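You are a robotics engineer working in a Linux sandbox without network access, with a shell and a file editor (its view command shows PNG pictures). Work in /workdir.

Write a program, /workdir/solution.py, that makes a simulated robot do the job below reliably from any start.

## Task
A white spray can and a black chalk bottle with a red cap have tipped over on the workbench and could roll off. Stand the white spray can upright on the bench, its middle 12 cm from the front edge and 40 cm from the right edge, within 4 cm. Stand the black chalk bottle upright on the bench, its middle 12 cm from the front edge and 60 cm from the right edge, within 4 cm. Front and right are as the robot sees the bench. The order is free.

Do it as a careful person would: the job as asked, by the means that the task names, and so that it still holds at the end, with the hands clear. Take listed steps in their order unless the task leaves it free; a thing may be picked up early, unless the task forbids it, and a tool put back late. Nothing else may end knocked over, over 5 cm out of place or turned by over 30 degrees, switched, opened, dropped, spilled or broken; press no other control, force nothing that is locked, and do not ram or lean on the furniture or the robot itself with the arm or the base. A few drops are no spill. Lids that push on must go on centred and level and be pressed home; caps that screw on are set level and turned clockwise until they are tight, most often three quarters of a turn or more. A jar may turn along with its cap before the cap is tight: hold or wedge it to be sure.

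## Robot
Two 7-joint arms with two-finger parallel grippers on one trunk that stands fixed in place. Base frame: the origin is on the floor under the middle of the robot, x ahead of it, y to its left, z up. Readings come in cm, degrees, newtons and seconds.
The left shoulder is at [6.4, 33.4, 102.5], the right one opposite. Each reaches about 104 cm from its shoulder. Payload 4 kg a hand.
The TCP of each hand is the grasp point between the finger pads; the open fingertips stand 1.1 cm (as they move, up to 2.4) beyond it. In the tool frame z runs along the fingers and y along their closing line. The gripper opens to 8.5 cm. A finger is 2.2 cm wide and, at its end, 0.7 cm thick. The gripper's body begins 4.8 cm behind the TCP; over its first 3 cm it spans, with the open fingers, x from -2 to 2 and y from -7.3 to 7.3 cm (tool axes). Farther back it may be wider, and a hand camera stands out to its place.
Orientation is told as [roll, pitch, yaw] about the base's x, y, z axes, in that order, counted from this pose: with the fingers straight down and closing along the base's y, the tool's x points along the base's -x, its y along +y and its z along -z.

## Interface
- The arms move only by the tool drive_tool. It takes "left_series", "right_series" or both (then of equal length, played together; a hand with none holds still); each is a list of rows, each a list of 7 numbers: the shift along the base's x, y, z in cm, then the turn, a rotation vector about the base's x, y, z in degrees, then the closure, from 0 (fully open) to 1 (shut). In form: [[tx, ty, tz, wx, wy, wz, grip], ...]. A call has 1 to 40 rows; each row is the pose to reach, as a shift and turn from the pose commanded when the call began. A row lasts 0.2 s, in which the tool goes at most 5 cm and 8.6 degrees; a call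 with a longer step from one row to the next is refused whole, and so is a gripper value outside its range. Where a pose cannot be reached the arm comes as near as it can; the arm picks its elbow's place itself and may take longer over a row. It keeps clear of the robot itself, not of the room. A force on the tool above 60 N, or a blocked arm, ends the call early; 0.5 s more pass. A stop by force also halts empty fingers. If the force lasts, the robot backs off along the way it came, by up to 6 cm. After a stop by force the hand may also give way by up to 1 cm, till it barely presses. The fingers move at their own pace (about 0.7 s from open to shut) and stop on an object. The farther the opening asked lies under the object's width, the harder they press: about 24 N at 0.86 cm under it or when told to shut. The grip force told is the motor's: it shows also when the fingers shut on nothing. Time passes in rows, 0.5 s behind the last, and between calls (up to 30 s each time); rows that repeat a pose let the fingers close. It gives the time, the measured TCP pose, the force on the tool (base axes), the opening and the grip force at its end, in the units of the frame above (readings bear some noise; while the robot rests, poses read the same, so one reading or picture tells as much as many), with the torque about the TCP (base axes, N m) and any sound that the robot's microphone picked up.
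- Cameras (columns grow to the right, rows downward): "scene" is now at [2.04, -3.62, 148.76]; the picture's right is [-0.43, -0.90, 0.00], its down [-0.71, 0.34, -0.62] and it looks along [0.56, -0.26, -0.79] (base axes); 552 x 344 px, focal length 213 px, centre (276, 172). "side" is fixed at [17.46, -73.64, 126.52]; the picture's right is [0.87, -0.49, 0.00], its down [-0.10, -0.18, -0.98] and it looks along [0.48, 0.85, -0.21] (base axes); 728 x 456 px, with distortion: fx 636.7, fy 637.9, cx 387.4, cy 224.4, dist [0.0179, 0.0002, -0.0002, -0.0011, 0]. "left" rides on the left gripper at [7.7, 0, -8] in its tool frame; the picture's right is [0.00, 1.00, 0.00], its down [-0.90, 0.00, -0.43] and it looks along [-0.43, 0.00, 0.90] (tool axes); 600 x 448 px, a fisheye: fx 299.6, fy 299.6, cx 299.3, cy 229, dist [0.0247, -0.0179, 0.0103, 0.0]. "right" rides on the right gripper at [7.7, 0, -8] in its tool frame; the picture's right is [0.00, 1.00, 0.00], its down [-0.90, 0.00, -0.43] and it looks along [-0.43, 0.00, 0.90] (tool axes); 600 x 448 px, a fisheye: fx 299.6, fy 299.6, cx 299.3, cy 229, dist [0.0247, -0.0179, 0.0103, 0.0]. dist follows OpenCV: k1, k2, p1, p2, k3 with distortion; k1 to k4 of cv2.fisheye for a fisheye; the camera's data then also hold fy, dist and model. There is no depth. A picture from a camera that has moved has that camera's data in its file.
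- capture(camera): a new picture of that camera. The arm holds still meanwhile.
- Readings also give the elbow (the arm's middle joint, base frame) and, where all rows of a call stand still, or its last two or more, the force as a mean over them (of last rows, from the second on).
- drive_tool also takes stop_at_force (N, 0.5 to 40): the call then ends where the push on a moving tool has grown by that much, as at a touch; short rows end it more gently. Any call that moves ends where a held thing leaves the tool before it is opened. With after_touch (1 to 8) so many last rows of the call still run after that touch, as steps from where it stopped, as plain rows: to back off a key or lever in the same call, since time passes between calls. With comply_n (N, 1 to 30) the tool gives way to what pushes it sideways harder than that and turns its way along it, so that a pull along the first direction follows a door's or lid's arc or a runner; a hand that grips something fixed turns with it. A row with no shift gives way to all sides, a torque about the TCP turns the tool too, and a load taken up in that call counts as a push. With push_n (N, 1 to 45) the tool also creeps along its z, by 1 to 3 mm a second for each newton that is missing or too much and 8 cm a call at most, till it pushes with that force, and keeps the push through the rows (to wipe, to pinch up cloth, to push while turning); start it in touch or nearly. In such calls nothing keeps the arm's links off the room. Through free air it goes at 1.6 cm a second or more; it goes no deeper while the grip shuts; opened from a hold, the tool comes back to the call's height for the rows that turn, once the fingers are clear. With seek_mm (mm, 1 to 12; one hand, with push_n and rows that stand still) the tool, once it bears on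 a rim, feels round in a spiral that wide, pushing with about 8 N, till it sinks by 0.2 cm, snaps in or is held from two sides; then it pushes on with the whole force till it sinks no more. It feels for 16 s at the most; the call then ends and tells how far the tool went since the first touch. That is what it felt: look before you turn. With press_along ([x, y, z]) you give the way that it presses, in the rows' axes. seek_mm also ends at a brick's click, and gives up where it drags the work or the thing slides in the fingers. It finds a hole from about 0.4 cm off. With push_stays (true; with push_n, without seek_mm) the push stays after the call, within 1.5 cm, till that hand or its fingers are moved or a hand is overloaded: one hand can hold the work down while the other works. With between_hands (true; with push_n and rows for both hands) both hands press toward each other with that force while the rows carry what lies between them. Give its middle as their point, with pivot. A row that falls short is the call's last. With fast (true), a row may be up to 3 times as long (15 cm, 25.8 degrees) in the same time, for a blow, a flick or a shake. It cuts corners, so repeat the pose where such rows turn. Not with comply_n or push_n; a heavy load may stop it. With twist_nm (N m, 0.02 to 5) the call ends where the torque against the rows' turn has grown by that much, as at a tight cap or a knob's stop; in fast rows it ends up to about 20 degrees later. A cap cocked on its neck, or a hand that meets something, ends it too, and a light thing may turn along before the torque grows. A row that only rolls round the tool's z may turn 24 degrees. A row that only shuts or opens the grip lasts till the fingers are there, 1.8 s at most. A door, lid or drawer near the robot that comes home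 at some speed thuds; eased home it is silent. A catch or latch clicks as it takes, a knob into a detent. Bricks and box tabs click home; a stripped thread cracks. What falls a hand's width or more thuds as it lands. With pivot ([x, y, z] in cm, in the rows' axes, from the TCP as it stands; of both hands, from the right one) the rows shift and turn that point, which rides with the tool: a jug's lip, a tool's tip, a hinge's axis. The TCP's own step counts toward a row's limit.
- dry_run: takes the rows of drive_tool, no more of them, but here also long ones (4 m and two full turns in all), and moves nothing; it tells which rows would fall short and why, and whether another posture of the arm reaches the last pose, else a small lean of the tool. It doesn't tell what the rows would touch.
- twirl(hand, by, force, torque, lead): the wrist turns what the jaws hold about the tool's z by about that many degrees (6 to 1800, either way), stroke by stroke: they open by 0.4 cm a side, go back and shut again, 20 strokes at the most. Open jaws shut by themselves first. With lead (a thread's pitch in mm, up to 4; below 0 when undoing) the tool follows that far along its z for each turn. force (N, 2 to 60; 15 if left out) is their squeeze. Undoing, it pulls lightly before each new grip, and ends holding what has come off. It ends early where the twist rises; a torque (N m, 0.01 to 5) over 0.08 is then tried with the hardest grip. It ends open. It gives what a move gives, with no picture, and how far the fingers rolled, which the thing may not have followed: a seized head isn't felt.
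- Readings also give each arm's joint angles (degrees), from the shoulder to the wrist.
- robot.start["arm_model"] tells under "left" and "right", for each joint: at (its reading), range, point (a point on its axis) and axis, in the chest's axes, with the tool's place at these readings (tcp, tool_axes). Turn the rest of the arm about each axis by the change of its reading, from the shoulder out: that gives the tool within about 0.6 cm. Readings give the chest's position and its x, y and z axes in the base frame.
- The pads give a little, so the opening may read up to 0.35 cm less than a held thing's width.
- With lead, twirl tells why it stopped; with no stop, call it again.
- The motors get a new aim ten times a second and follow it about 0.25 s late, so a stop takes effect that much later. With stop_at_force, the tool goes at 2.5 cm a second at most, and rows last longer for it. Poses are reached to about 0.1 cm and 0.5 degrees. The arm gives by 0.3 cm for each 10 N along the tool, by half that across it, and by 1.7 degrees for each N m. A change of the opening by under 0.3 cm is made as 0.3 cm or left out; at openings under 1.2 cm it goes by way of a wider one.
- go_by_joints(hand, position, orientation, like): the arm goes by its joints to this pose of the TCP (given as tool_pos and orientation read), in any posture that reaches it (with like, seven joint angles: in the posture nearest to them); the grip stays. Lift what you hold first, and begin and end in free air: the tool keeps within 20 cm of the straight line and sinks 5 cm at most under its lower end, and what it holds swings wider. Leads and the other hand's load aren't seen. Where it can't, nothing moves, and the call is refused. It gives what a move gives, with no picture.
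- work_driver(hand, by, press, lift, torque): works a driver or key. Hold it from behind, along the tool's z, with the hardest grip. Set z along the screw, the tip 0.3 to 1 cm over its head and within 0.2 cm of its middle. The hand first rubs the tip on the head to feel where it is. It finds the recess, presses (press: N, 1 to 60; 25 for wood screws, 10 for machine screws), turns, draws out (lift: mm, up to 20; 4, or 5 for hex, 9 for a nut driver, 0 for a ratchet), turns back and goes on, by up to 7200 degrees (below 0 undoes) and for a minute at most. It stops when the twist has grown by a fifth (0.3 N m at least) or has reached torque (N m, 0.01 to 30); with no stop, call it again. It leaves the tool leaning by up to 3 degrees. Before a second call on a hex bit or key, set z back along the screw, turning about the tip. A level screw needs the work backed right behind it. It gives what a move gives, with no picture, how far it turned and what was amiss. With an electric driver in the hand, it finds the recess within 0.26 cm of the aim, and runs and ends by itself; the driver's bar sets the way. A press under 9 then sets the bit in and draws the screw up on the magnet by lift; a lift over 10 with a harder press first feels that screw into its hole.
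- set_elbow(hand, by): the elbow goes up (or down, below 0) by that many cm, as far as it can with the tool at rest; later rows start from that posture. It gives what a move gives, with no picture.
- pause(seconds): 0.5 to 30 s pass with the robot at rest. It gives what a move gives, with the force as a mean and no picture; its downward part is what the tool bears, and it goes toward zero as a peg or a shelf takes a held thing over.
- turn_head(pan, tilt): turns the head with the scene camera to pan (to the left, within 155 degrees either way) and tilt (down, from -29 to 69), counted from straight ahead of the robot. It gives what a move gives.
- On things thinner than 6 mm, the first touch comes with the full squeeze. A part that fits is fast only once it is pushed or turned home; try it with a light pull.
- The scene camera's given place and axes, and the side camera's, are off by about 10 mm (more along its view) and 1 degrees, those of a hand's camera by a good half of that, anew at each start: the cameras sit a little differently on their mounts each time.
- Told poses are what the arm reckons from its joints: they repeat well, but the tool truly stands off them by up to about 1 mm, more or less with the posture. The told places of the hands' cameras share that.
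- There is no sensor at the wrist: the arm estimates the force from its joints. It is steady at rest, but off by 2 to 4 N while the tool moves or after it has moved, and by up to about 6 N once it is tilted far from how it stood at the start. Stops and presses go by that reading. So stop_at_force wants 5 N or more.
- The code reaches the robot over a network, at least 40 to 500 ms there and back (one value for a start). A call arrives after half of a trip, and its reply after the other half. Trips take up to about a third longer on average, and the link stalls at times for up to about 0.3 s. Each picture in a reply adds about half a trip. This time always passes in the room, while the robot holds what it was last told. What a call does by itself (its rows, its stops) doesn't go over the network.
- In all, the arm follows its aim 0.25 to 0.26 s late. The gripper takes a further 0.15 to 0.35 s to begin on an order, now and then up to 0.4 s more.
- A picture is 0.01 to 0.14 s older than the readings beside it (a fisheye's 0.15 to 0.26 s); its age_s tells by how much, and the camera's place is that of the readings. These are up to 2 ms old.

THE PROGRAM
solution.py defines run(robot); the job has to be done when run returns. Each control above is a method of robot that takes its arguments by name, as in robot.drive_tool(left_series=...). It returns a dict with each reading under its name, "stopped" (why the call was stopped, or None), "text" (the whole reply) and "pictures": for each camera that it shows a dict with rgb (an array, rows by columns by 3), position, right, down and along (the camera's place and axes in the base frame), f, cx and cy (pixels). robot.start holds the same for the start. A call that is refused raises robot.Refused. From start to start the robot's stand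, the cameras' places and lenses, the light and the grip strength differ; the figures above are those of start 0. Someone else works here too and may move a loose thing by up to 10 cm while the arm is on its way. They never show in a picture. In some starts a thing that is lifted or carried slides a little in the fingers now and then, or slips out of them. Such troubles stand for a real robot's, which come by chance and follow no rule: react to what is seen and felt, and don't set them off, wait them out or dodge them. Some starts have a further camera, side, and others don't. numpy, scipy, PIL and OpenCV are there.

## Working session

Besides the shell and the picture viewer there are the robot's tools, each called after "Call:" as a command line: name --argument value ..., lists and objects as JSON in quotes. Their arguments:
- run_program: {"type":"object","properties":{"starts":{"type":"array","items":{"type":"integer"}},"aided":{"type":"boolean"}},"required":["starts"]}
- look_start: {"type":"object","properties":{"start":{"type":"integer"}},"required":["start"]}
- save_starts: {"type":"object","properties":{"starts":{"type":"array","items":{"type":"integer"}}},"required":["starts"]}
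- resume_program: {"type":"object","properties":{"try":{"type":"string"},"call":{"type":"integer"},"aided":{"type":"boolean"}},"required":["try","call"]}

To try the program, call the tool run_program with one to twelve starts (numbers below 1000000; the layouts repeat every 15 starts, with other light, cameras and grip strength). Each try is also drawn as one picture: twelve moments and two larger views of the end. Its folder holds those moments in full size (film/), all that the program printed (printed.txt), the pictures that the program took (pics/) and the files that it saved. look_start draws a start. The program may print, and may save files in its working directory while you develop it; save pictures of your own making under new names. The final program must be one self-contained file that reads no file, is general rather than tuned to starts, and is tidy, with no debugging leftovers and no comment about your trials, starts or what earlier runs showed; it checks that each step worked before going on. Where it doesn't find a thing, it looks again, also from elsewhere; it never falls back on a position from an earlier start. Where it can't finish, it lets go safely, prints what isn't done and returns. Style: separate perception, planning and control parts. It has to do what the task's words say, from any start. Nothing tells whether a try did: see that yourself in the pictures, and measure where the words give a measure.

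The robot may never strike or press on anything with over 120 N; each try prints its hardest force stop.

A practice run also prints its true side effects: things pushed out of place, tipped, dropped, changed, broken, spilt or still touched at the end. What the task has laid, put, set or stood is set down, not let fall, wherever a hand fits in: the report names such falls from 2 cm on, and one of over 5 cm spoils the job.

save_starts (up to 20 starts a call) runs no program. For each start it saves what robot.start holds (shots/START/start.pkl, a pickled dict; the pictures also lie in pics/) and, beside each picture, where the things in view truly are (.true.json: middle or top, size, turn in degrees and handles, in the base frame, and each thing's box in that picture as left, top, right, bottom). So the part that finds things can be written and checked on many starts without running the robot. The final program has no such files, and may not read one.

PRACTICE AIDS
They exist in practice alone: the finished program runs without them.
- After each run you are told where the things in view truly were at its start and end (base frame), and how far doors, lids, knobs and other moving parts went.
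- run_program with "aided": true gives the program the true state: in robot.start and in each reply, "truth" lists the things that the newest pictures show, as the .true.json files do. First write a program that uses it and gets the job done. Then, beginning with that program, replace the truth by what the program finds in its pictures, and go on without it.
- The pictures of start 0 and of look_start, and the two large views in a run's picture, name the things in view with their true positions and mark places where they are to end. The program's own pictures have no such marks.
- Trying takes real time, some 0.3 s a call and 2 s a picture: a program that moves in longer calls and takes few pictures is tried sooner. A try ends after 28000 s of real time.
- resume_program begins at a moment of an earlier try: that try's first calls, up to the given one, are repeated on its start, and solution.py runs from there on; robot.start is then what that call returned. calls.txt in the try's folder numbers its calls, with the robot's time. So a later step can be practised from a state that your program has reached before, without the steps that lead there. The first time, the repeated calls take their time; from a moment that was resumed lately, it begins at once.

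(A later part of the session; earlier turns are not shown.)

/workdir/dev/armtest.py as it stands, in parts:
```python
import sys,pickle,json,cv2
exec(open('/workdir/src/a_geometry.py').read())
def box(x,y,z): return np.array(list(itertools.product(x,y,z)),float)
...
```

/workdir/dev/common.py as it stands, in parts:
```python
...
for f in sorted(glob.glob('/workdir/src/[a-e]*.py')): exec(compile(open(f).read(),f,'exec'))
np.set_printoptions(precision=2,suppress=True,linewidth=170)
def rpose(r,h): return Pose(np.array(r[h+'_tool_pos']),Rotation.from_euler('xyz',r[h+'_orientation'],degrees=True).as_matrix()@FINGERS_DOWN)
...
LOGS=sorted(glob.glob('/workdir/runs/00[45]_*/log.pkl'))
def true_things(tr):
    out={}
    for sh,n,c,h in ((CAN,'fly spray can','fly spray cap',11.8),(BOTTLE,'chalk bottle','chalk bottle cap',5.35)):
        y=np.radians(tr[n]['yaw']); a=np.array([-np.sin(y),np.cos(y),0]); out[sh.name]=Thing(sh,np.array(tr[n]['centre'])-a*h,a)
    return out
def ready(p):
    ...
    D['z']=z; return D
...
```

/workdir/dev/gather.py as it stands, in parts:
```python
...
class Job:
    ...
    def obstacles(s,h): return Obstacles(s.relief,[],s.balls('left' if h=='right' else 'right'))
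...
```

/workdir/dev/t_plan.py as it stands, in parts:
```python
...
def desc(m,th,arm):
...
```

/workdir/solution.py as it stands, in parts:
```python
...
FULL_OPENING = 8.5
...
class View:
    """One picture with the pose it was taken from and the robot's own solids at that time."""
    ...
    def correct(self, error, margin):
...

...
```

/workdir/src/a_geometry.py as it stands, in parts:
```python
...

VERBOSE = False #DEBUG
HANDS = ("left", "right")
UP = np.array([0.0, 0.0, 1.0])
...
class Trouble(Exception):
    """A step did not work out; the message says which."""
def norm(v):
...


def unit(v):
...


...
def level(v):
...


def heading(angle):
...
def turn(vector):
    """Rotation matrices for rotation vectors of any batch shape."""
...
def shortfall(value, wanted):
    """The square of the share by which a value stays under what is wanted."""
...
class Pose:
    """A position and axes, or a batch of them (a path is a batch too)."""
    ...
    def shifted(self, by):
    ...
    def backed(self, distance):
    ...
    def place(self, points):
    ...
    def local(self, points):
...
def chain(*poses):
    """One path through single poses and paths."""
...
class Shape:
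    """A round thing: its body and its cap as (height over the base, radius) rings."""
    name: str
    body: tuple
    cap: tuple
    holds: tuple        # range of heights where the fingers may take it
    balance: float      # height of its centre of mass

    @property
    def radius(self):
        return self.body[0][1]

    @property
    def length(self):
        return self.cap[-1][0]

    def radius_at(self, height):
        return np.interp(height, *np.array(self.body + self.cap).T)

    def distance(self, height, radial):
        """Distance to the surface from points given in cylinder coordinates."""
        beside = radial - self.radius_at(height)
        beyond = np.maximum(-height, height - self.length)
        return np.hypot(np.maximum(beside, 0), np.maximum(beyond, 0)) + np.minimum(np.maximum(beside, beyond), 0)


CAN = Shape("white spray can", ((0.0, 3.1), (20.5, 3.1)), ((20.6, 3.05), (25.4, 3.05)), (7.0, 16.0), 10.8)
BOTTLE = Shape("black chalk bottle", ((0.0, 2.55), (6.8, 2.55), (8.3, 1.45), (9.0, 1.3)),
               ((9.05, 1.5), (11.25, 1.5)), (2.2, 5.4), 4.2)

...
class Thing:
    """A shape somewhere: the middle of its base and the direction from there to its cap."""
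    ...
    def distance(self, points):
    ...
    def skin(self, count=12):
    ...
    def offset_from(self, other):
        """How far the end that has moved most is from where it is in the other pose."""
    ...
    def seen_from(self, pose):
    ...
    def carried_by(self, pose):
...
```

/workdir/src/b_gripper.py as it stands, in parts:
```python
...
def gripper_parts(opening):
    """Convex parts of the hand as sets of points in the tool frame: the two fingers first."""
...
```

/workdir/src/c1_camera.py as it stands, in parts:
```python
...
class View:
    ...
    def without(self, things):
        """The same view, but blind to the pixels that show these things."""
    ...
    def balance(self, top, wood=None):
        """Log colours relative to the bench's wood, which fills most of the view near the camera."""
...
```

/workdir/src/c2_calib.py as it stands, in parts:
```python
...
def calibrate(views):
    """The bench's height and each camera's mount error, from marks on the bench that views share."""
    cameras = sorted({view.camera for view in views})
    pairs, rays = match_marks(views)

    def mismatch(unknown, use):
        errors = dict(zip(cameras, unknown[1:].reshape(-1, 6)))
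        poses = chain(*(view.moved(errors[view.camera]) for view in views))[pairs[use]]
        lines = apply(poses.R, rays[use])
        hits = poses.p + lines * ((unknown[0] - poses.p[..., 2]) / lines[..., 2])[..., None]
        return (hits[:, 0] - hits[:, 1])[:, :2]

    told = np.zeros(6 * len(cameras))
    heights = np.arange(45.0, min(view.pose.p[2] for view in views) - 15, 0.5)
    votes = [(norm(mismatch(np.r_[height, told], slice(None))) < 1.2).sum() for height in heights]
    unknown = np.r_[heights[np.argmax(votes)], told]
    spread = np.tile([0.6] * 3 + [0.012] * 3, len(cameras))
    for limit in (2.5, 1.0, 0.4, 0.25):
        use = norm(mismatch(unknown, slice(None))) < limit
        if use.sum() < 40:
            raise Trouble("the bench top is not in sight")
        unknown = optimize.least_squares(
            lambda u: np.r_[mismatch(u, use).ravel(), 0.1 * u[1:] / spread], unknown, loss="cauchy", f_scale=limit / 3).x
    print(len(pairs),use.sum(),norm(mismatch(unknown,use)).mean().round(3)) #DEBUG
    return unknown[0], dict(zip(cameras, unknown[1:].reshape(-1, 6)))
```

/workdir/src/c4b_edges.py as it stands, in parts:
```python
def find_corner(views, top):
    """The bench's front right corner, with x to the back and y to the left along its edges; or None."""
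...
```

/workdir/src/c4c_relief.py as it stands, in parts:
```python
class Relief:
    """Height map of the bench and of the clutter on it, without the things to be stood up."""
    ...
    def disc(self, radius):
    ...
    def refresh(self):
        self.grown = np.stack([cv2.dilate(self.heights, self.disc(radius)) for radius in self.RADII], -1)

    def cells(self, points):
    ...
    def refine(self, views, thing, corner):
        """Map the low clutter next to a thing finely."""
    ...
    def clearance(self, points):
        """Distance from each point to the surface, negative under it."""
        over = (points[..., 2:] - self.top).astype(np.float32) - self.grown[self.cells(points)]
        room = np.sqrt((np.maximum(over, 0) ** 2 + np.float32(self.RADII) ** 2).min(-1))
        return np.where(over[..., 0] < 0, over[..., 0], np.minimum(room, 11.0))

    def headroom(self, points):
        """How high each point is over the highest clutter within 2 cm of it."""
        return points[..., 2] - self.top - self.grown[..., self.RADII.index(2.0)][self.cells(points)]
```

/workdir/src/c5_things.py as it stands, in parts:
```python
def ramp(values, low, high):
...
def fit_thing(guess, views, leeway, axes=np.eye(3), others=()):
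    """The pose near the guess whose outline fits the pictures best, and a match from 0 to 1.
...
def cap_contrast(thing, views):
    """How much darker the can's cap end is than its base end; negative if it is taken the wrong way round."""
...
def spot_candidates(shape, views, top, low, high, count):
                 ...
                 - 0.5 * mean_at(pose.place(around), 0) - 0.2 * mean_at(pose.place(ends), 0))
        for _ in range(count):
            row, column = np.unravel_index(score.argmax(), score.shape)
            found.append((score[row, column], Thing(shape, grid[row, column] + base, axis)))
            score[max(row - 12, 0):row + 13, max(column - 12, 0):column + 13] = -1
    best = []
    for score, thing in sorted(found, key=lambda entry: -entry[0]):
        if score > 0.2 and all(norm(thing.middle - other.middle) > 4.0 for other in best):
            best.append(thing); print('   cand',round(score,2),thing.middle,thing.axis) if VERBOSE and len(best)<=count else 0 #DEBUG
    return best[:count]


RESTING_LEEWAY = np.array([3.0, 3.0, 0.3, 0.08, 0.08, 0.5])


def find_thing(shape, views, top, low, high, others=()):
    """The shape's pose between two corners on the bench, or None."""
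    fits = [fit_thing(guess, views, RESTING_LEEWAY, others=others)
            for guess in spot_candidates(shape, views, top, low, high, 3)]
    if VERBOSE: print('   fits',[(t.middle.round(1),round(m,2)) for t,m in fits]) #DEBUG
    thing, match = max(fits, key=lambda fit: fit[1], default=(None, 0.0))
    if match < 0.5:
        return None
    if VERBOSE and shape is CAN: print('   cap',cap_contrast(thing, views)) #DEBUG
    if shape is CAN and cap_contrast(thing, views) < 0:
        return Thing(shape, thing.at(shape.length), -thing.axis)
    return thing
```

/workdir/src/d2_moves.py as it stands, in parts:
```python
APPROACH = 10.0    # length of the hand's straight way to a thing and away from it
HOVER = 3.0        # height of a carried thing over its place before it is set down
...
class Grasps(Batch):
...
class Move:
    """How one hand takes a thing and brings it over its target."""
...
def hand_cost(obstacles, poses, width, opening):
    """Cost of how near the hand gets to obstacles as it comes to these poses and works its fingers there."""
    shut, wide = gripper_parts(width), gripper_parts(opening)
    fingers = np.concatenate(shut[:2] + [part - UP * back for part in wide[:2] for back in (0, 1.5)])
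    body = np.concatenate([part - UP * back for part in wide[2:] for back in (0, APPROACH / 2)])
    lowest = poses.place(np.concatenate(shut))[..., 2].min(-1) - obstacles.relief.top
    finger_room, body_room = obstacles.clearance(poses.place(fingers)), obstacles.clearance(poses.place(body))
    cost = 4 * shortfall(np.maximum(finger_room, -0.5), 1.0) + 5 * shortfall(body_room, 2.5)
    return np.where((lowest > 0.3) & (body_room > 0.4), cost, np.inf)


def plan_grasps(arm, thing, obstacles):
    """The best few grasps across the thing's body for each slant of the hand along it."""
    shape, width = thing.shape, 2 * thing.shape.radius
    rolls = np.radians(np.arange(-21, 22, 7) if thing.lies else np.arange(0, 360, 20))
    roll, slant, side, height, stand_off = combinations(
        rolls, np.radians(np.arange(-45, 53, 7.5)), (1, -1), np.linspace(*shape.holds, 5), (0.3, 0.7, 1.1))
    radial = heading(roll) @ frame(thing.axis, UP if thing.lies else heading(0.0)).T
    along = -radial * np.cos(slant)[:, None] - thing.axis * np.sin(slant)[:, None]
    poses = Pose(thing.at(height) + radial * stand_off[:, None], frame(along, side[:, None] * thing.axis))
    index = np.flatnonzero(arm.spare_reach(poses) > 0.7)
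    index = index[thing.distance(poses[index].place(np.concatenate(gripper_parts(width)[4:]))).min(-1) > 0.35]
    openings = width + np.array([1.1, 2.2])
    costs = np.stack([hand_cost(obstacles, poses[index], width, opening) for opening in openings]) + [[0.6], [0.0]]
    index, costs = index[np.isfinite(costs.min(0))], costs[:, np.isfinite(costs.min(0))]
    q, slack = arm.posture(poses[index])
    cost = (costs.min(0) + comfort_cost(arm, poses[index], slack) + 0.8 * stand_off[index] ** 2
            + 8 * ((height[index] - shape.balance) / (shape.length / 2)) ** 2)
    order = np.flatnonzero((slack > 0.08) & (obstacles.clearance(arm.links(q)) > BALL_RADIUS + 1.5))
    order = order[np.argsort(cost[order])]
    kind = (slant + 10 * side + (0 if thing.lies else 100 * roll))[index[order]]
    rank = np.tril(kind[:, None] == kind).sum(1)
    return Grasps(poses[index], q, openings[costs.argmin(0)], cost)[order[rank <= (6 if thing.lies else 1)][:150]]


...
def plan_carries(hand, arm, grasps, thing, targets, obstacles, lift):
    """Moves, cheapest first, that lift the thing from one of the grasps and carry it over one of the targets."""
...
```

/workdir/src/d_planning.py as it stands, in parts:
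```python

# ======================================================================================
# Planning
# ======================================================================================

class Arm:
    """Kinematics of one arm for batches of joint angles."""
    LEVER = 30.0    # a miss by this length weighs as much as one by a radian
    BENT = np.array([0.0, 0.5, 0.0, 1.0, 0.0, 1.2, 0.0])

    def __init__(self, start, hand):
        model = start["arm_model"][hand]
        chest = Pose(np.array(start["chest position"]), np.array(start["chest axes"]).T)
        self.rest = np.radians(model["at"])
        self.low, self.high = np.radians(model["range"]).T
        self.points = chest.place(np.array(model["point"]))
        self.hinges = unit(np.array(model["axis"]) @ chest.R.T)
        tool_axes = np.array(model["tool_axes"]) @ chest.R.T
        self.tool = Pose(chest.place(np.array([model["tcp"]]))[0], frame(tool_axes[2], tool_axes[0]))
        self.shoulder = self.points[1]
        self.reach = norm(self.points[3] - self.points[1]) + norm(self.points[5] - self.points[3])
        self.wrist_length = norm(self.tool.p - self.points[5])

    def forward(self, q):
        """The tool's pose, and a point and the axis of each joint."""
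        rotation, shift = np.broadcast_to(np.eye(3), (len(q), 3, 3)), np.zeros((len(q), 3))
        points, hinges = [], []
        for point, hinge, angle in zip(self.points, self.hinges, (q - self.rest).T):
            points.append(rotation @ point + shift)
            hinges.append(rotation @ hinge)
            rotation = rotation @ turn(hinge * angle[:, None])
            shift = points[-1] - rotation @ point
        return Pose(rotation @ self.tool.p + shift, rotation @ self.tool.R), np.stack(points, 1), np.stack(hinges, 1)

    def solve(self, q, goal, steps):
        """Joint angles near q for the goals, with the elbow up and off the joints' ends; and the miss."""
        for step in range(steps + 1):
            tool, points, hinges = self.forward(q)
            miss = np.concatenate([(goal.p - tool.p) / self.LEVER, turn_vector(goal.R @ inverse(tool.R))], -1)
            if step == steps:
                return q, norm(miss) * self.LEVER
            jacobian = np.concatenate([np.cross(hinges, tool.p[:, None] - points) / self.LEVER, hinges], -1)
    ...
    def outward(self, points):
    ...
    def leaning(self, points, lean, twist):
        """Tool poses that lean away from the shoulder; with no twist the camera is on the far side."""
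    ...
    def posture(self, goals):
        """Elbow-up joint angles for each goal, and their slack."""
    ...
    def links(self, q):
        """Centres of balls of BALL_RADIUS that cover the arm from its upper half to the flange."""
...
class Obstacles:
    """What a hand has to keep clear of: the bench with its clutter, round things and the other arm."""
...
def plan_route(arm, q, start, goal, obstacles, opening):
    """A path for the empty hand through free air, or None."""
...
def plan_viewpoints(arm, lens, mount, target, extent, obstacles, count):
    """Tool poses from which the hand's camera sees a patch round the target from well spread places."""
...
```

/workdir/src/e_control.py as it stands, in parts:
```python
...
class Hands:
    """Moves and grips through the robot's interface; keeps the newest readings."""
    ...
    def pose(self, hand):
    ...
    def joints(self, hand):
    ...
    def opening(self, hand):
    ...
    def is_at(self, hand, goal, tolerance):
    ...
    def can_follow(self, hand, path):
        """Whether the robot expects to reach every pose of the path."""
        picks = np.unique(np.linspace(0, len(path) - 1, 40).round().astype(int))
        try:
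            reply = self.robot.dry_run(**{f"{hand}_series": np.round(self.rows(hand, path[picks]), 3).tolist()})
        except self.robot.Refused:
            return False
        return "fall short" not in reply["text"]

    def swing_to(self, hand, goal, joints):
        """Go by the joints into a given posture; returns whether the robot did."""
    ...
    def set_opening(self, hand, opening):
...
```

```bash
cd /workdir; python - <<'EOF'
s=open('src/c4c_relief.py').read()
s=s.replace('''        self.grown = np.stack([cv2.dilate(self.heights, self.disc(radius)) for radius in self.RADII], -1)
''','''        self.grown, self.shrunk = (np.stack([change(self.heights, self.disc(radius)) for radius in self.RADII], -1)
                                   for change in (cv2.dilate, cv2.erode))
''')
i=s.index('        over = (points'); j=s.index('    def headroom')
s=s[:i]+'''        def distance(rises):
            return np.sqrt((np.maximum(rises, 0) ** 2 + np.float32(self.RADII) ** 2).min(-1))

        heights = (points[..., 2:] - self.top).astype(np.float32)
        room = np.minimum(distance(heights - self.grown[self.cells(points)]), 11.0)
        under = room == 0
        room[under] = -distance(self.shrunk[self.cells(points[under])] - heights[under])
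        return room - np.where(room < 11.0, np.clip(room, -self.CELL / 2, self.CELL / 2), 0)

'''+s[j:]
s=s.replace("        return room - np.where(room < 11.0, np.clip(room, -self.CELL / 2, self.CELL / 2), 0)\n","        return room - np.sign(room) * self.CELL / 2\n")
open('src/c4c_relief.py','w').write(s)
s=open('src/d2_moves.py').read()
i=s.index('    lowest = poses'); j=s.index('def plan_grasps')
s=s[:i]+'''    lowest = poses.place(np.concatenate(shut))[..., 2].min(-1) - obstacles.relief.top
    off_bench = np.maximum(poses.place(fingers), (-np.inf, -np.inf, obstacles.relief.top + 1.3))
    finger_room, body_room = obstacles.clearance(off_bench), obstacles.clearance(poses.place(body))
    cost = 5 * shortfall(finger_room, 0.9) + 5 * shortfall(body_room, 2.5) + 2 * shortfall(lowest, 0.8)
    return np.where((lowest > 0.25) & (finger_room > -0.7) & (body_room > 0.3), cost, np.inf)


'''+s[j:]
open('src/d2_moves.py','w').write(s)
EOF
cat > dev/t_plan2.py <<'EOF'
from t_plan import *
def true_relief(tr):
    R=Relief(88.0)
    for n,t in tr.items():
        if n=='dowel': R.heights[norm(R.grid[...,:2]-t['centre'][:2])<0.5]=6.3
        if 'size' in t and 'centre' in t and not n.startswith(('fly','chalk')):
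            l=Pose(np.array(t['centre']),turn(UP*np.radians(t['yaw']))).local(R.grid)
            m=(abs(l[...,:2])<np.array(t['size'][:2])/2).all(-1); R.heights[m]=np.maximum(R.heights[m],t['foot_top_z'][1]-88)
    R.refresh(); return R
if __name__=='__main__':
  for p in LOGS:
    D=ready(p); T=true_things(D['truth']); can,bot=T.values(); V=[l['view'].without(T.values()) for l in D['log']]
    corner=Pose(np.zeros(3)-200,np.eye(3)); R=Relief(D['z']); R.refine(V[15:],bot,corner); RT=true_relief(D['truth'])
    arm=Arm(D['start'],'left'); far=np.array([[0,0,500.]]); print(p)
    for rel in (R,RT):
      G=plan_grasps(arm,bot,Obstacles(rel,[],far))
      for i in range(3):
        g=G[i]; m=Move('left',g.opening,g.pose,g.pose[None],bot,g.cost)
        P=gripper_parts(g.opening); f=np.maximum(g.pose.place(np.concatenate(P[:2])),(-999,-999,89.3)); b=g.pose.place(np.concatenate(P[2:]))
        print('   ',desc(m,bot,arm)[:60],'room',np.array([x.clearance(y).min() for y in (f,b) for x in (R,RT)]))
EOF
cd dev; time python t_plan2.py
```

```text
/workdir/runs/004_start0/log.pkl
    left c3.8 t-0 phi-21 cam-1 s2.2 b1.1 o6.2 reach3.9 endz[ 0.3 room [0.67 0.95 2.35 1.45]
    left c3.8 t-0 phi-21 cam1 s2.2 b1.1 o6.2 reach3.9 endz[ 0.33 room [0.67 0.95 2.35 1.45]
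    left c4.0 t-7 phi-14 cam1 s2.2 b1.1 o7.3 reach3.5 endz[ 0.27 room [0.38 0.63 2.55 1.21]
    left c2.6 t-0 phi-21 cam1 s3.0 b1.1 o6.2 reach3.3 endz[ 0.33 room [0.42 0.79 3.21 2.88]
    left c2.6 t-0 phi-21 cam-1 s3.0 b1.1 o6.2 reach3.3 endz[ 0.3 room [0.42 0.79 3.21 2.88]
    left c2.7 t-7 phi-21 cam-1 s3.8 b1.1 o7.3 reach5.5 endz[ 0.3 room [0.28 0.52 3.14 2.89]
/workdir/runs/005_start1/log.pkl
    left c4.4 t-30 phi-14 cam-1 s2.2 b1.1 o6.2 reach5.8 endz[ 0. room [0.62 0.88 1.51 0.38]
    left c4.4 t-30 phi-14 cam1 s2.2 b1.1 o6.2 reach5.8 endz[ 0.3 room [0.62 0.88 1.51 0.38]
    left c4.5 t-45 phi-7 cam-1 s2.2 b1.1 o6.2 reach4.8 endz[ 0.3 room [ 0.53  0.78  1.36 -0.12]
    left c2.8 t-7 phi-21 cam1 s3.8 b1.1 o7.3 reach3.5 endz[ 0.38 room [0.31 0.52 3.6  2.89]
    left c2.8 t-7 phi-21 cam-1 s3.8 b1.1 o7.3 reach3.5 endz[ 0.3 room [0.31 0.52 3.6  2.89]
    left c2.8 t-7 phi-21 cam-1 s3.0 b1.1 o7.3 reach3.9 endz[ 0.3 room [0.42 0.65 3.34 1.9 ]
/workdir/runs/005_start15/log.pkl
    left c4.0 t-0 phi-21 cam1 s2.2 b1.1 o6.2 reach3.6 endz[ 0.33 room [0.62 0.95 2.35 1.45]
    left c4.0 t-0 phi-21 cam-1 s2.2 b1.1 o6.2 reach3.6 endz[ 0.3 room [0.62 0.95 2.35 1.45]
    left c4.7 t-0 phi-21 cam1 s3.0 b1.1 o6.2 reach3.1 endz[ 0.33 room [0.38 0.79 3.05 2.88]
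    left c2.7 t-0 phi-21 cam1 s3.0 b1.1 o6.2 reach3.1 endz[ 0.33 room [0.38 0.79 3.05 2.88]
    left c2.7 t-0 phi-21 cam-1 s3.0 b1.1 o6.2 reach3.1 endz[ 0.3 room [0.38 0.79 3.05 2.88]
    left c2.7 t-7 phi-21 cam-1 s3.8 b1.1 o7.3 reach5.2 endz[ 0.3 room [0.19 0.52 3.57 2.89]
/workdir/runs/005_start16/log.pkl
    left c5.3 t-0 phi-21 cam-1 s3.0 b1.1 o7.3 reach1.8 endz[ 0.3 room [0.28 0.54 3.71 2.93]
    left c5.3 t-0 phi-21 cam1 s3.0 b1.1 o7.3 reach1.8 endz[ 0.33 room [0.28 0.54 3.75 2.93]
    left c5.4 t-0 phi-21 cam1 s2.2 b1.1 o6.2 reach2.3 endz[ 0.33 room [0.38 0.95 2.96 1.45]
    left c2.8 t-7 phi-21 cam1 s3.8 b1.1 o7.3 reach3.6 endz[ 0.38 room [0.17 0.52 3.59 2.89]
    left c2.8 t-7 phi-21 cam-1 s3.8 b1.1 o7.3 reach3.6 endz[ 0.3 room [0.17 0.52 2.09 2.89]
    left c2.8 t-7 phi-21 cam-1 s3.0 b1.1 o7.3 reach4.0 endz[ 0.3 room [0.42 0.65 2.69 1.9 ]
/workdir/runs/005_start2/log.pkl
    left c3.0 t-7 phi-21 cam-1 s3.0 b1.1 o7.3 reach2.7 endz[ 0.3 room [0.55 0.65 3.24 1.9 ]
    left c3.0 t-7 phi-21 cam1 s3.0 b1.1 o7.3 reach2.7 endz[ 0.38 room [0.55 0.65 3.24 1.9 ]
    left c3.4 t-15 phi-21 cam1 s3.0 b1.1 o7.3 reach4.8 endz[ 0.4 room [0.46 0.77 2.21 1.38]
    left c3.2 t-7 phi-21 cam-1 s3.0 b1.1 o7.3 reach2.7 endz[ 0.3 room [0.55 0.65 3.24 1.9 ]
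    left c3.2 t-7 phi-21 cam1 s3.0 b1.1 o7.3 reach2.7 endz[ 0.38 room [0.55 0.65 3.24 1.9 ]
    left c3.3 t-7 phi-21 cam1 s3.8 b1.1 o7.3 reach2.2 endz[ 0.38 room [0.3  0.52 3.24 2.89]
/workdir/runs/005_start22/log.pkl
    left c2.0 t-7 phi-21 cam1 s3.0 b1.1 o7.3 reach3.9 endz[ 0.38 room [0.93 0.65 2.63 1.9 ]
    left c2.0 t-7 phi-21 cam-1 s3.0 b1.1 o7.3 reach3.9 endz[ 0.3 room [0.93 0.65 2.63 1.9 ]
    left c2.3 t-7 phi-21 cam1 s3.8 b1.1 o7.3 reach3.5 endz[ 0.38 room [0.58 0.52 3.43 2.89]
    left c2.8 t-7 phi-21 cam1 s3.8 b1.1 o7.3 reach3.5 endz[ 0.38 room [0.58 0.52 3.43 2.89]
    left c2.8 t-7 phi-21 cam-1 s3.8 b1.1 o7.3 reach3.5 endz[ 0.3 room [0.58 0.52 2.19 2.89]
    left c2.8 t-7 phi-21 cam-1 s3.0 b1.1 o7.3 reach3.9 endz[ 0.3 room [0.93 0.65 2.63 1.9 ]
real	0m24.327s
user	0m23.885s
sys	0m0.624s
```

```bash
cd /workdir; python - <<'EOF'
s=open('src/a_geometry.py').read()
s=s.replace("(2.2, 5.4), 4.2)","(2.8, 5.2), 4.2)")
open('src/a_geometry.py','w').write(s)
s=open('src/d2_moves.py').read()
s=s.replace("shortfall(body_room, 2.5)","shortfall(body_room, 3.2)")
s+='''

def standing_targets(goal, obstacles):
    """The goal, or a spot within its tolerance where clutter is in the way, with its cost."""
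    shifts = np.concatenate([[np.zeros(3)], heading(np.arange(12) * np.pi / 6) * 2.5])
    room = obstacles.clearance((goal.skin() + UP * 1.5) + shifts[:, None])
    best = np.argmin(shortfall(room, 1.2) + 0.02 * norm(shifts))
    return [(replace(goal, base=goal.base + shifts[best]), 0.0)] if room[best] > 0.6 else []


def lying_targets(goal, corner, obstacles):
    """Clear poses near the goal in which to lay a thing down for a new grasp, with their costs.

    A thing that would roll toward the front edge costs more.
    """
    shape, targets = goal.shape, []
    for angle in np.arange(12) * np.pi / 6:
        axis = corner.R @ heading(angle)
        for aside in (0, -8, 8, -16, 16, 24):
            middle = goal.base + corner.R @ (1.0, aside, shape.radius)
            target = Thing(shape, middle - axis * shape.length / 2, axis)
            if obstacles.clearance(target.skin() + UP * 2.0) > 1.6:
                targets.append((target, 2.5 * np.sin(angle) ** 2 + 0.03 * abs(aside)))
                break
    return targets


def plan_moves(arms, thing, goal, corner, obstacles, failed):
    """Moves to try in turn: straight to the goal, or first to a pose from which that is easier.

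    obstacles: for each hand. failed: tool poses of grasps that did not work; they are shunned.
    """
    def grasps_of(hand, subject):
        grasps = plan_grasps(arms[hand], subject, obstacles[hand])
        for pose in failed:
            grasps.cost += 4 * ramp(norm(grasps.pose.p - pose.p) + 5 * norm(grasps.pose.R[..., 2] - pose.R[:, 2]), 3.0, 0.5)
        return grasps

    def moves_to(subject, targets, hands):
        moves = [move for hand in hands for move in plan_carries(
            hand, arms[hand], grasps_of(hand, subject), subject, targets, obstacles[hand], 5.0)]
        return sorted(moves, key=lambda move: move.cost)

    upright = standing_targets(goal, obstacles["left"])
    moves = moves_to(thing, upright, HANDS)
    if moves and moves[0].cost < 6.0:
        return moves
    for target in lying_targets(goal, corner, obstacles["left"]):
        if target[0].offset_from(thing) > 4.0 and (first := moves_to(thing, [target], HANDS)[:3]):
            second = moves_to(target[0], upright, [first[0].hand])
            moves += [replace(move, cost=move.cost + second[0].cost + 1.0) for move in first if second]
    return sorted(moves, key=lambda move: move.cost)
'''
open('src/d2_moves.py','w').write(s)
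import os; os.rename('src/d_planning.py','src/d1_arms.py')

s=open('src/c5_things.py').read()
s=s.replace("if match < 0.5:","if match < 0.58:")
s=s.replace('''    if VERBOSE and shape is CAN: print''','''    thing = settled(thing, views, top, others)
    if VERBOSE and shape is CAN: print''')
s=s.replace('''RESTING_LEEWAY = np.array([3.0, 3.0, 0.3, 0.08, 0.08, 0.5])
''','''FREE_LEEWAY = np.array([3.0, 3.0, 0.8, 0.12, 0.12, 0.5])
RESTING_LEEWAY = np.array([2.0, 2.0, 0.005, 0.001, 0.001, 0.3])
HELD_LEEWAY = np.array([1.0, 0.05, 1.0, 0.01, 0.25, 0.01])


def settled(thing, views, top, others):
    """The thing fitted as resting flat on the bench, unless it clearly leans on something."""
    axis, height = (unit(level(thing.axis)), thing.shape.radius) if thing.lies else (UP, thing.shape.length / 2)
    flat = Thing(thing.shape, level(thing.middle) + UP * (top + height) - axis * thing.shape.length / 2, axis)
    return fit_thing(flat, views, RESTING_LEEWAY, others=others)[0] if flat.offset_from(thing) < 1.5 else thing
''')
s=s.replace("fit_thing(guess, views, RESTING_LEEWAY, others=others)\n","fit_thing(guess, views, FREE_LEEWAY, others=others)\n")
open('src/c5_things.py','w').write(s)

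open('src/c6_scene.py','w').write('''

class Scene:
    """What is known of the bench and the things on it, all from this run's pictures."""

    def __init__(self, views):
        self.top, self.errors = calibrate(views)
        for view in views:
            view.correct(self.errors[view.camera], 0.3)
            view.balance(self.top)
        self.wood = {camera: np.median([view.wood for view in views if view.camera == camera], 0) for camera in self.errors}
        self.corner = find_corner(views, self.top)
        if self.corner is None:
            raise Trouble("the bench's front right corner is not in sight")
        self.things = {}
        for shape in SHAPES:
            self.search(shape, views)
        self.relief = Relief(self.top)
        self.relief.survey([view.without(self.known()) for view in views], self.corner)

    def known(self, but=None):
        return [thing for shape, thing in self.things.items() if thing and shape is not but]

    def adopt(self, view):
        view.correct(self.errors[view.camera], 0.3)
        view.balance(self.top, self.wood[view.camera])
        return view

    def goal(self, shape):
        return Thing(shape, self.corner.p + self.corner.R @ (*shape.place, 0.0), UP)

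    def is_in_place(self, shape):
        thing = self.things[shape]
        return bool(thing) and thing.tilt < 0.12 and norm(thing.middle - self.goal(shape).middle) < 3.2

    def search(self, shape, views):
        """Look for a thing on all of the bench that the arms can reach."""
        low = self.corner.p
        self.things[shape] = find_thing(shape, views, self.top, low, low + (62, 150, 0), self.known(shape))

    def locate(self, shape, views, near):
        """Look for a thing round a point, in close views; these also map the clutter next to it."""
        thing = self.things[shape] = find_thing(shape, views, self.top, near - 26, near + 26, self.known(shape))
        if thing and norm(level(thing.middle - near)) < 6.0:
            self.relief.refine([view.without(self.known()) for view in views], thing, self.corner)
            return True
        return False
''')
s=open('src/a_geometry.py').read()
s=s.replace('''    balance: float      # height of its centre of mass
''','''    balance: float      # height of its centre of mass
    place: tuple        # where it is to stand: from the bench's front edge and from its right edge
''').replace("(7.0, 16.0), 10.8)","(7.0, 16.0), 10.8, (12.0, 40.0))").replace("(2.8, 5.2), 4.2)\n","(2.8, 5.2), 4.2, (12.0, 60.0))\nSHAPES = (CAN, BOTTLE)\n")
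open('src/a_geometry.py','w').write(s)

open('src/f_job.py','w').write('''

# ======================================================================================
# The job
# ======================================================================================

class Job:
    # Where the left hand looks from, the right one mirrored: x, y, height over the shoulder, lean, twist.
    OVERVIEW = ((42, 30, 22.5, 0.5, 0.0), (48, 12, 20.5, 0.35, -0.9), (60, 22, 20.5, 0.55, 0.6),
                (54, 48, 20.5, 0.35, -0.6), (38, 50, 20.5, 0.6, 0.5))
    FARTHER = ((62, 4, 24.0, 0.8, 0.0), (70, 25, 24.0, 0.9, -0.5), (64, 50, 24.0, 0.9, 0.5), (45, 68, 24.0, 0.6, 0.0))
    PARKED = OVERVIEW[-1]

    def __init__(self, robot):
        self.hands = Hands(robot)
        self.arms = {hand: Arm(robot.start, hand) for hand in HANDS}
        self.scene = None
        self.cameras = {}           # each hand's lens and its place on the hand
        self.busy = None            # the hand that is not parked
        self.held = None            # the thing in that hand, in the tool's frame
        self.failed_grasps = []

    # ---- getting about

    def station(self, hand, x, y, height, lean, twist):
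        arm = self.arms[hand]
        side = np.sign(arm.shoulder[1])
        return arm.leaning(np.array([x, side * y, arm.shoulder[2] + height]), lean, side * twist)

    def obstacles(self, hand, but=None):
        """What is in the hand's way while the other one is parked."""
        other = HANDS[1 - HANDS.index(hand)]
        pose, q = self.hands.pose(other), self.hands.joints(other)
        if other == self.busy:
            pose = self.station(other, *self.PARKED)
            q = self.arms[other].posture(pose[None])[0][0]
        balls = np.concatenate([self.arms[other].links(q), pose.backed(np.array([2.0, 8.0])).p])
        if self.scene is None:
            return Obstacles(Relief(self.arms[hand].shoulder[2]), [], balls)
        return Obstacles(self.scene.relief, self.scene.known(but), balls)

    def route(self, hand, goal):
        return plan_route(self.arms[hand], self.hands.joints(hand), self.hands.pose(hand), goal,
                          self.obstacles(hand), FULL_OPENING)

    def travel(self, hand, goal):
        """Bring the empty hand to a pose; returns whether it got there."""
        if self.busy != hand:
            self.park()
        path = self.route(hand, goal)
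        if path is None:
            note('no route', hand, goal.p) #DEBUG
            return False
        self.busy = hand
        stopped = self.hands.move(hand, path, Hands.BRISK)
        if stopped:
            raise Trouble(f"the {hand} hand was stopped on its way: {stopped}")
        return self.hands.is_at(hand, goal, 1.5)

    def park(self):
        hand = self.busy
        if hand:
            goal = self.station(hand, *self.PARKED)
            if not self.travel(hand, goal):
                self.rise(hand)
                self.swing(hand, goal)
            self.busy = None

    def rise(self, hand):
        """Lift the hand over everything on the bench, drawing it in toward its shoulder."""
        pose, arm = self.hands.pose(hand), self.arms[hand]
        height = max(arm.shoulder[2] + 20.0 - pose.p[2], 0.0)
        self.hands.move(hand, pose.shifted((UP - 0.4 * arm.outward(pose.p)) * height), Hands.GENTLE, stop_at_force=20)

    def swing(self, hand, goal):
        if not self.hands.swing_to(hand, goal, self.arms[hand].posture(goal[None])[0][0]):
            raise Trouble(f"the {hand} arm cannot get into its working posture")

    # ---- looking

    def view(self, hand):
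        pose = self.hands.pose(hand)
        solids = [pose.place(part) for part in gripper_parts(self.hands.opening(hand))[:5]]
        view = View(hand, self.hands.picture(hand), solids)
        record(self, view) #DEBUG
        if hand not in self.cameras:
            self.cameras[hand] = view.lens, Pose(pose.local(view.pose.p[None])[0], pose.R.T @ view.pose.R)
        return self.scene.adopt(view) if self.scene else view

    def overview(self, stations):
        views = [self.view(hand) for hand in HANDS for station in stations if self.travel(hand, self.station(hand, *station))]
        self.park()
        return views

    def survey(self):
        """Find the bench, its edges and what lies on it."""
        for hand in HANDS:
            self.swing(hand, self.station(hand, *self.OVERVIEW[0]))
        views = self.overview(self.OVERVIEW)
        try:
            self.scene = Scene(views)
        except Trouble:
            self.scene = Scene(views + self.overview(self.FARTHER))
        note('scene', self.scene.corner.p, *(versus(thing) for thing in self.scene.known())) #DEBUG

    def search(self, shape):
        views = []
        for stations in (self.OVERVIEW, self.FARTHER):
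            views += self.overview(stations)
            self.scene.search(shape, views)
            if self.scene.things[shape]:
                return self.scene.things[shape]
        raise Trouble(f"the {shape.name} is nowhere to be seen")

    def close_views(self, target, extent, count):
        hand = min(HANDS, key=lambda h: norm(target - self.arms[h].shoulder) - 15 * (h == self.busy))
        poses = plan_viewpoints(self.arms[hand], *self.cameras[hand], target, extent, self.obstacles(hand), count)
        return [self.view(hand) for pose in poses if self.travel(hand, pose)]

    def inspect(self, shape):
        """Find a thing's present pose from close by."""
        for _ in range(4):
            guess = self.scene.things[shape] or self.search(shape)
            views = self.close_views(guess.middle, 8 + shape.length / 3, 5 if guess.lies else 4)
            if len(views) > 1 and self.scene.locate(shape, views, guess.middle):
                note('inspected', versus(self.scene.things[shape])) #DEBUG
                return self.scene.things[shape]
            note('not there', len(views), versus(self.scene.things[shape])) #DEBUG
        raise Trouble(f"the {shape.name} cannot be made out from close by")

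    def held_thing(self, hand):
        """Check the grip, and see how the thing now sits in the fingers."""
        shape, pose = self.held.shape, self.hands.pose(hand)
        if self.hands.opening(hand) < 2 * shape.radius - 1.0:
            raise Trouble(f"the {shape.name} is not in the hand")
        thing, match = fit_thing(self.held.carried_by(pose), [self.view(hand)], HELD_LEEWAY, pose.R)
        note('held', round(match, 2), 'slid', thing.offset_from(self.held.carried_by(pose)).round(2), self.hands.opening(hand), versus(thing)) #DEBUG
        if match > 0.35:
            self.held = thing.seen_from(pose)
        return self.held.carried_by(pose)

    # ---- handling

    def choose_move(self, thing):
        """The best planned move that the robot's own check agrees with."""
        obstacles = {hand: self.obstacles(hand, thing.shape) for hand in HANDS}
        moves = plan_moves(self.arms, thing, self.scene.goal(thing.shape), self.scene.corner, obstacles, self.failed_grasps)
        for move in moves[:25]:
            route = self.route(move.hand, move.grasp.backed(APPROACH))
            leaving = move.carry[-1].shifted(-UP * HOVER).backed(np.array([0.0, APPROACH]))
            note('try', describe(move, thing), route is not None) #DEBUG
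            if route is not None and self.hands.can_follow(move.hand, chain(route[4::2], move.carry, leaving)):
                return move
        raise Trouble(f"there is no way to take the {thing.shape.name} to its place")

    def pick(self, move, thing):
        hand, shape = move.hand, thing.shape
        if not self.travel(hand, move.grasp.backed(APPROACH)):
            self.failed_grasps.append(move.grasp)
            raise Trouble(f"the hand does not get to the {shape.name}")
        seen, match = fit_thing(thing, [self.view(hand)], RESTING_LEEWAY, others=self.scene.known(shape))
        note('before grasp', round(match, 2), seen.offset_from(thing).round(2), versus(seen)) #DEBUG
        if match < 0.45 or seen.offset_from(thing) > 1.2:
            raise Trouble(f"the {shape.name} is no longer where it was")
        self.hands.set_opening(hand, move.opening)
        self.held = thing.seen_from(move.grasp)
        self.hands.move(hand, move.grasp, Hands.SLOW, stop_at_force=9)
        if not self.hands.is_at(hand, move.grasp, 0.6):
            self.failed_grasps.append(move.grasp)
            raise Trouble(f"the fingers met something on their way to the {shape.name}")
        self.hands.set_opening(hand, 0.0)
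        if abs(self.hands.opening(hand) - 2 * shape.radius) > 0.7 or self.held_thing(hand).offset_from(thing) > 2.0:
            raise Trouble(f"the {shape.name} does not sit well between the fingers")

    def carry(self, hand, path):
        stopped = self.hands.move(hand, path, Hands.GENTLE)
        self.scene.things[self.held.shape] = self.held.carried_by(self.hands.pose(hand))
        note('carried', stopped, self.hands.is_at(hand, path[-1], 1.0), np.degrees(self.hands.joints(hand)).round()) #DEBUG
        if stopped:
            raise Trouble(f"carrying the {self.held.shape.name} ended early: {stopped}")

    def bring_over(self, hand, thing, targets):
        """Carry the thing, as it sits in the fingers now, over one of the targets; returns which."""
        grip = Grasps(self.hands.pose(hand)[None], self.hands.joints(hand)[None], np.zeros(1), np.zeros(1))
        for move in plan_carries(hand, self.arms[hand], grip, thing, targets, self.obstacles(hand, thing.shape), 0.0):
            if self.hands.can_follow(hand, move.carry):
                self.carry(hand, move.carry)
                return move.target
        return None

    def set_down(self, hand, target):
        """Lower the held thing till the bench bears it, setting it straight first if it has slid."""
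        def is_over(thing):
            return norm(swing(thing.axis, target.axis)) < 0.06 and norm(level(thing.middle - target.middle)) < 1.2

        for _ in range(7):
            thing = self.held_thing(hand)
            if not is_over(thing):
                spare = lying_targets(self.scene.goal(thing.shape), self.scene.corner, self.obstacles(hand, thing.shape))
                target = self.bring_over(hand, thing, [(target, 0.0)]) or self.bring_over(hand, thing, spare)
                if target is None:
                    break
                continue
            lowest = self.hands.pose(hand).shifted(UP * (target.base[2] - thing.base[2] - 1.0))
            stopped = self.hands.move(hand, lowest, Hands.CREEP, stop_at_force=6)
            note('lowered', stopped, (self.hands.pose(hand).p - lowest.p).round(2), self.hands.readings[hand + '_ft_force']) #DEBUG
            thing = self.held_thing(hand)
            if stopped and thing.offset_from(target) < 2.5 and abs(thing.base[2] - target.base[2]) < 0.9:
                return
            self.carry(hand, self.hands.pose(hand).shifted(UP * HOVER)[None])
        raise Trouble(f"the {self.held.shape.name} cannot be set down properly")

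    def release(self, hand, opening):
        """Open the fingers and draw the hand straight back."""
        self.scene.things[self.held.shape], self.held = self.held.carried_by(self.hands.pose(hand)), None
        self.hands.set_opening(hand, opening)
        self.hands.move(hand, self.hands.pose(hand).backed(APPROACH), Hands.GENTLE)
        self.hands.set_opening(hand, FULL_OPENING)

    def let_go(self):
        """After trouble: put down whatever is still held, and get the hand clear."""
        if self.held:
            hand, shape = self.busy, self.held.shape
            pose, gripping = self.hands.pose(hand), self.hands.closure[hand] == 1.0
            height = self.held.carried_by(pose).skin()[:, 2].min() - self.scene.top
            if gripping and self.hands.opening(hand) > 1.0 and height > 0.5:
                self.hands.move(hand, pose.shifted(-UP * (height + 1.0)), Hands.CREEP, stop_at_force=6)
            self.release(hand, max(self.hands.opening(hand) + 1.1 * gripping, 2 * shape.radius + 1.1))
            thing = self.scene.things[shape]
            axis = unit(level(thing.axis)) if thing.lies else UP
            thing.base, thing.axis = level(thing.base) + UP * (self.scene.top + shape.radius * thing.lies), axis

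    def advance(self, shape):
        """Bring a thing one move nearer to standing at its place."""
        thing = self.inspect(shape)
        if self.scene.is_in_place(shape):
            return True
        move = self.choose_move(thing)
        self.pick(move, thing)
        self.carry(move.hand, move.carry)
        self.set_down(move.hand, move.target)
        self.release(move.hand, 2 * shape.radius + 2.2)
        return False

    def stand_all(self):
        """Work till each thing has been seen in its place since the last move; returns those that have not."""
        checked, tries = set(), dict.fromkeys(SHAPES, 0)
        while waiting := [shape for shape in SHAPES if shape not in checked and tries[shape] < 10]:
            shape = min(waiting, key=lambda s: (self.scene.is_in_place(s) and tries[s] > 0 and s is not last, SHAPES.index(s)))
            last = shape
            try:
                if self.advance(shape):
                    checked.add(shape)
                    continue
            except Trouble as trouble:
                print(f"Trying again: {trouble}.")
                self.let_go()
            tries[shape] += 1
            checked.clear()
        return [shape for shape in SHAPES if shape not in checked]


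def run(robot):
    job, undone = Job(robot), SHAPES
    start_log(job) #DEBUG
    try:
        job.survey()
        undone = job.stand_all()
        job.park()
    except (Trouble, robot.Refused) as trouble:
        print(f"Stopping: {trouble}.")
        job.let_go()
    finally: save_log() #DEBUG
    for shape in undone:
        print(f"Not done: the {shape.name} does not stand at its place.")
''')
open('dev/debug.py','w').write('''

import pickle, time
np.set_printoptions(precision=2, suppress=True, linewidth=170)
LOG = dict(log=[], truth={}, notes=[])
def start_log(job):
    LOG['log'].clear(); LOG['truth'].clear(); LOG['notes'].clear()
    LOG['job'] = job; LOG['start'] = {k: v for k, v in job.hands.robot.start.items() if k != 'pictures'}
    def picture(camera):
        c = job.hands.robot.capture(camera=camera)
        LOG['now'] = c.get('truth') or []
        LOG['truth'].update({t['name']: t for t in LOG['now']})
        return c['pictures'][camera]
    job.hands.picture = picture
def record(job, view):
    LOG['log'].append(dict(camera=view.camera, picture=view.picture, truth=LOG['now'], held=job.held and (job.held.shape.name, job.held.base, job.held.axis),
                           readings={k: v for k, v in job.hands.readings.items() if k != 'pictures'}))
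def note(*a):
    line = f"{LOG['job'].hands.readings['time_s']:.0f}s v{len(LOG['log']) - 1} " + ' '.join(map(str, a))
    LOG['notes'].append(line); open('notes.txt', 'a').write(line + '\\n')
def true_thing(shape, tr=None):
    tr = tr or LOG['truth']
    n, c, h = ('fly spray can', 'fly spray cap', 11.8) if shape is CAN else ('chalk bottle', 'chalk bottle cap', 5.35)
    if n not in tr: return None
    t = tr[n]; y, tilt = np.radians([t['yaw'], t['tilt']])
    a = np.array([-np.sin(y) * np.sin(tilt), np.cos(y) * np.sin(tilt), np.cos(tilt)])
    if c in tr:
        d = np.array(tr[c]['centre']) - t['centre']
        if abs(norm(d) - (11.2 if shape is CAN else 4.8)) < 0.4 and unit(d) @ a < 0.9995: a = unit(unit(level(d)) * np.sin(tilt) + UP * np.cos(tilt))
    return Thing(shape, np.array(t['centre']) - a * h, a)
def versus(thing):
    if thing is None: return 'None'
    s = f"{thing.shape.name.split()[-1]} {thing.middle.round(1)} {thing.axis.round(2)}"
    t = true_thing(thing.shape)
    if t is not None: s += f" err {(thing.middle - t.middle).round(2)} {np.degrees(norm(swing(thing.axis, t.axis))):.1f}deg"
    return s
def describe(m, th):
    z = m.grasp.R[:, 2]; r = unit(-z + th.axis * (z @ th.axis)); e = m.carry[-1]
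    return f"{m.hand} c{m.cost:.1f} t{np.degrees(np.arcsin(-z@th.axis)):.0f} phi{np.degrees(np.arcsin(r@np.cross(UP,th.axis))):.0f} cam{np.sign(m.grasp.R[:,0]@th.axis):.0f} s{(m.grasp.p-th.base)@th.axis:.1f} b{(m.grasp.p-th.base)@r:.1f} o{m.opening:.1f} endz{e.R[:,2].round(2)} tgt{m.target.middle.round(0)}{m.target.axis.round(1)}"
def save_log():
    sc = LOG['job'].scene
    pickle.dump(dict(start=LOG['start'], log=LOG['log'], cal=sc and (sc.top, sc.errors, sc.wood), corner=sc and (sc.corner.p, sc.corner.R), heights=sc and sc.relief.heights), open('log.pkl', 'wb'))
''')
open('dev/build.py','w').write('''import glob,sys
final='final' in sys.argv
s=''.join(open(f).read() for f in sorted(glob.glob('/workdir/src/*.py')))
if final: s=''.join(l for l in s.splitlines(True) if '#DEBUG' not in l)
else: s+=open('/workdir/dev/debug.py').read()
compile(s,'solution.py','exec'); open('/workdir/solution.py','w').write(s); print(len(s.splitlines()),'lines')
''')
s=open('src/c5_things.py').read()
s=s.replace("best.append(thing); print('   cand',round(score,2),thing.middle,thing.axis) if VERBOSE and len(best)<=count else 0 #DEBUG","best.append(thing)")
s=s.replace("if VERBOSE: print('   fits'","note('   fits'").replace("if VERBOSE and shape is CAN: print('   cap',cap_contrast(thing, views))","if shape is CAN: note('   cap',round(cap_contrast(thing, views),3))")
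open('src/c5_things.py','w').write(s)
s=open('src/c2_calib.py').read()
s=s.replace("    print(len(pairs)","    note('cal',len(pairs)")
open('src/c2_calib.py','w').write(s)
s=open('src/a_geometry.py').read()
s=s.replace("VERBOSE = False #DEBUG\n","")
open('src/a_geometry.py','w').write(s)
s=open('src/e_control.py').read()
s=s.replace('''        return "fall short" not in''','''        note('dry', reply["text"][:300]) #DEBUG
        return "fall short" not in''').replace('''        except self.robot.Refused:
            return False
        note''','''        except self.robot.Refused as e: note('dry refused', e); return False #DEBUG
        except self.robot.Refused:
            return False
        note''')
open('src/e_control.py','w').write(s)
s=open('dev/common.py').read()
s=s.replace("np.set_printoptions","note=lambda *a: print(*a) if VERBOSE else 0\nVERBOSE=False\nnp.set_printoptions")
open('dev/common.py','w').write(s)
EOF
ls src; python dev/build.py; cat dev/t_find.py
```

```text
a_geometry.py
b_gripper.py
c1_camera.py
c2_calib.py
c4_sweep.py
c4b_edges.py
c4c_relief.py
c5_things.py
c6_scene.py
d1_arms.py
d2_moves.py
e_control.py
f_job.py
1517 lines
import common
from common import *
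common.VERBOSE=True
ims=[]
for p in LOGS:
    D=ready(p); T=true_things(D['truth']); V=[l['view'] for l in D['log']]; print(p)
    for sh,sl in ((CAN,slice(10,15)),(BOTTLE,slice(15,20))):
        common.VERBOSE=False
        t=time.time(); th=find_thing(sh,V[:10],D['z'],(40,-70),(115,90)); t1=time.time()
        t2,m=fit_thing(th,V[sl],RESTING_LEEWAY); t3,m3=fit_thing(T[sh.name],V[sl][:1],RESTING_LEEWAY*[1,1,.2,.1,.1,1])
        print(sh.name,err(th,T[sh.name]),err(t2,T[sh.name]),round(m,2),err(t3,T[sh.name]),round(m3,2),round(t1-t,1),round(time.time()-t1,1))
        if p in (LOGS[1],LOGS[3]):
            for v in V[sl][:3]: ims.append(overlay(v,[t2],t2.middle,*((150,1) if sh is CAN else (75,2))))
montage(ims,'m1.png',6)
```

Call:
run_program --starts '[0]' --aided true

```text
start 0: the program ran to its end; ended at 374 s after 133 calls; force stops 0; side effects: none; picture: runs/006_start0/film.png
truly, at the start (base frame, cm): fly spray can middle [72.3, -5.7, 91.1], turned 39.0 degrees; assembly bench top [87.0, 30.0, 88.0], turned 90.0 degrees; chalk bottle middle [80.2, 8.4, 90.5], turned -159.0 degrees; floor offcut middle [65.0, -25.0, 88.9], turned 90.0 degrees; fly spray cap middle [65.3, 3.0, 91.1], turned 39.0 degrees; floor offcut middle [59.0, 17.0, 88.9], turned 90.0 degrees
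truly, at the end (base frame, cm): fly spray can middle [54.0, -30.3, 99.8], turned 88.0 degrees; assembly bench top [87.0, 30.0, 88.0], turned 90.0 degrees; chalk bottle middle [53.8, -8.7, 93.3], turned 120.0 degrees; fly spray cap middle [54.0, -30.3, 110.9], turned 88.0 degrees
truly, parts that move: dowel slides from 0 (shut) to 14 (open) mm: 0 at the start, 0 to 0 on the way, 0 at the end; bench impact driver chuck turns from 0 (shut) to 360 (open) degrees: -0 at the start, -0 to -0 on the way, -0 at the end; bench impact driver trigger slides from 0 (shut) to 7 (open) mm: -0 at the start, -0 to -0 on the way, -0 at the end; bench impact driver direction switch slides from -4 (shut) to 4 (open) mm: 4 at the start, 4 to 4 on the way, 4 at the end; bench drill chuck turns from 0 (shut) to 360 (open) degrees: -0 at the start, -0 to -0 on the way, -0 at the end; first old screw head turns from 0 (shut) to 360 (open) degrees: -0 at the start, -0 to -0 on the way, -0 at the end; bench drill direction switch slides from -4 (shut) to 4 (open) mm: 4 at the start, 4 to 4 on the way, 4 at the end; bench drill trigger slides from 0 (shut) to 7 (open) mm: -0 at the start, -0 to -0 on the way, -0 at the end
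```

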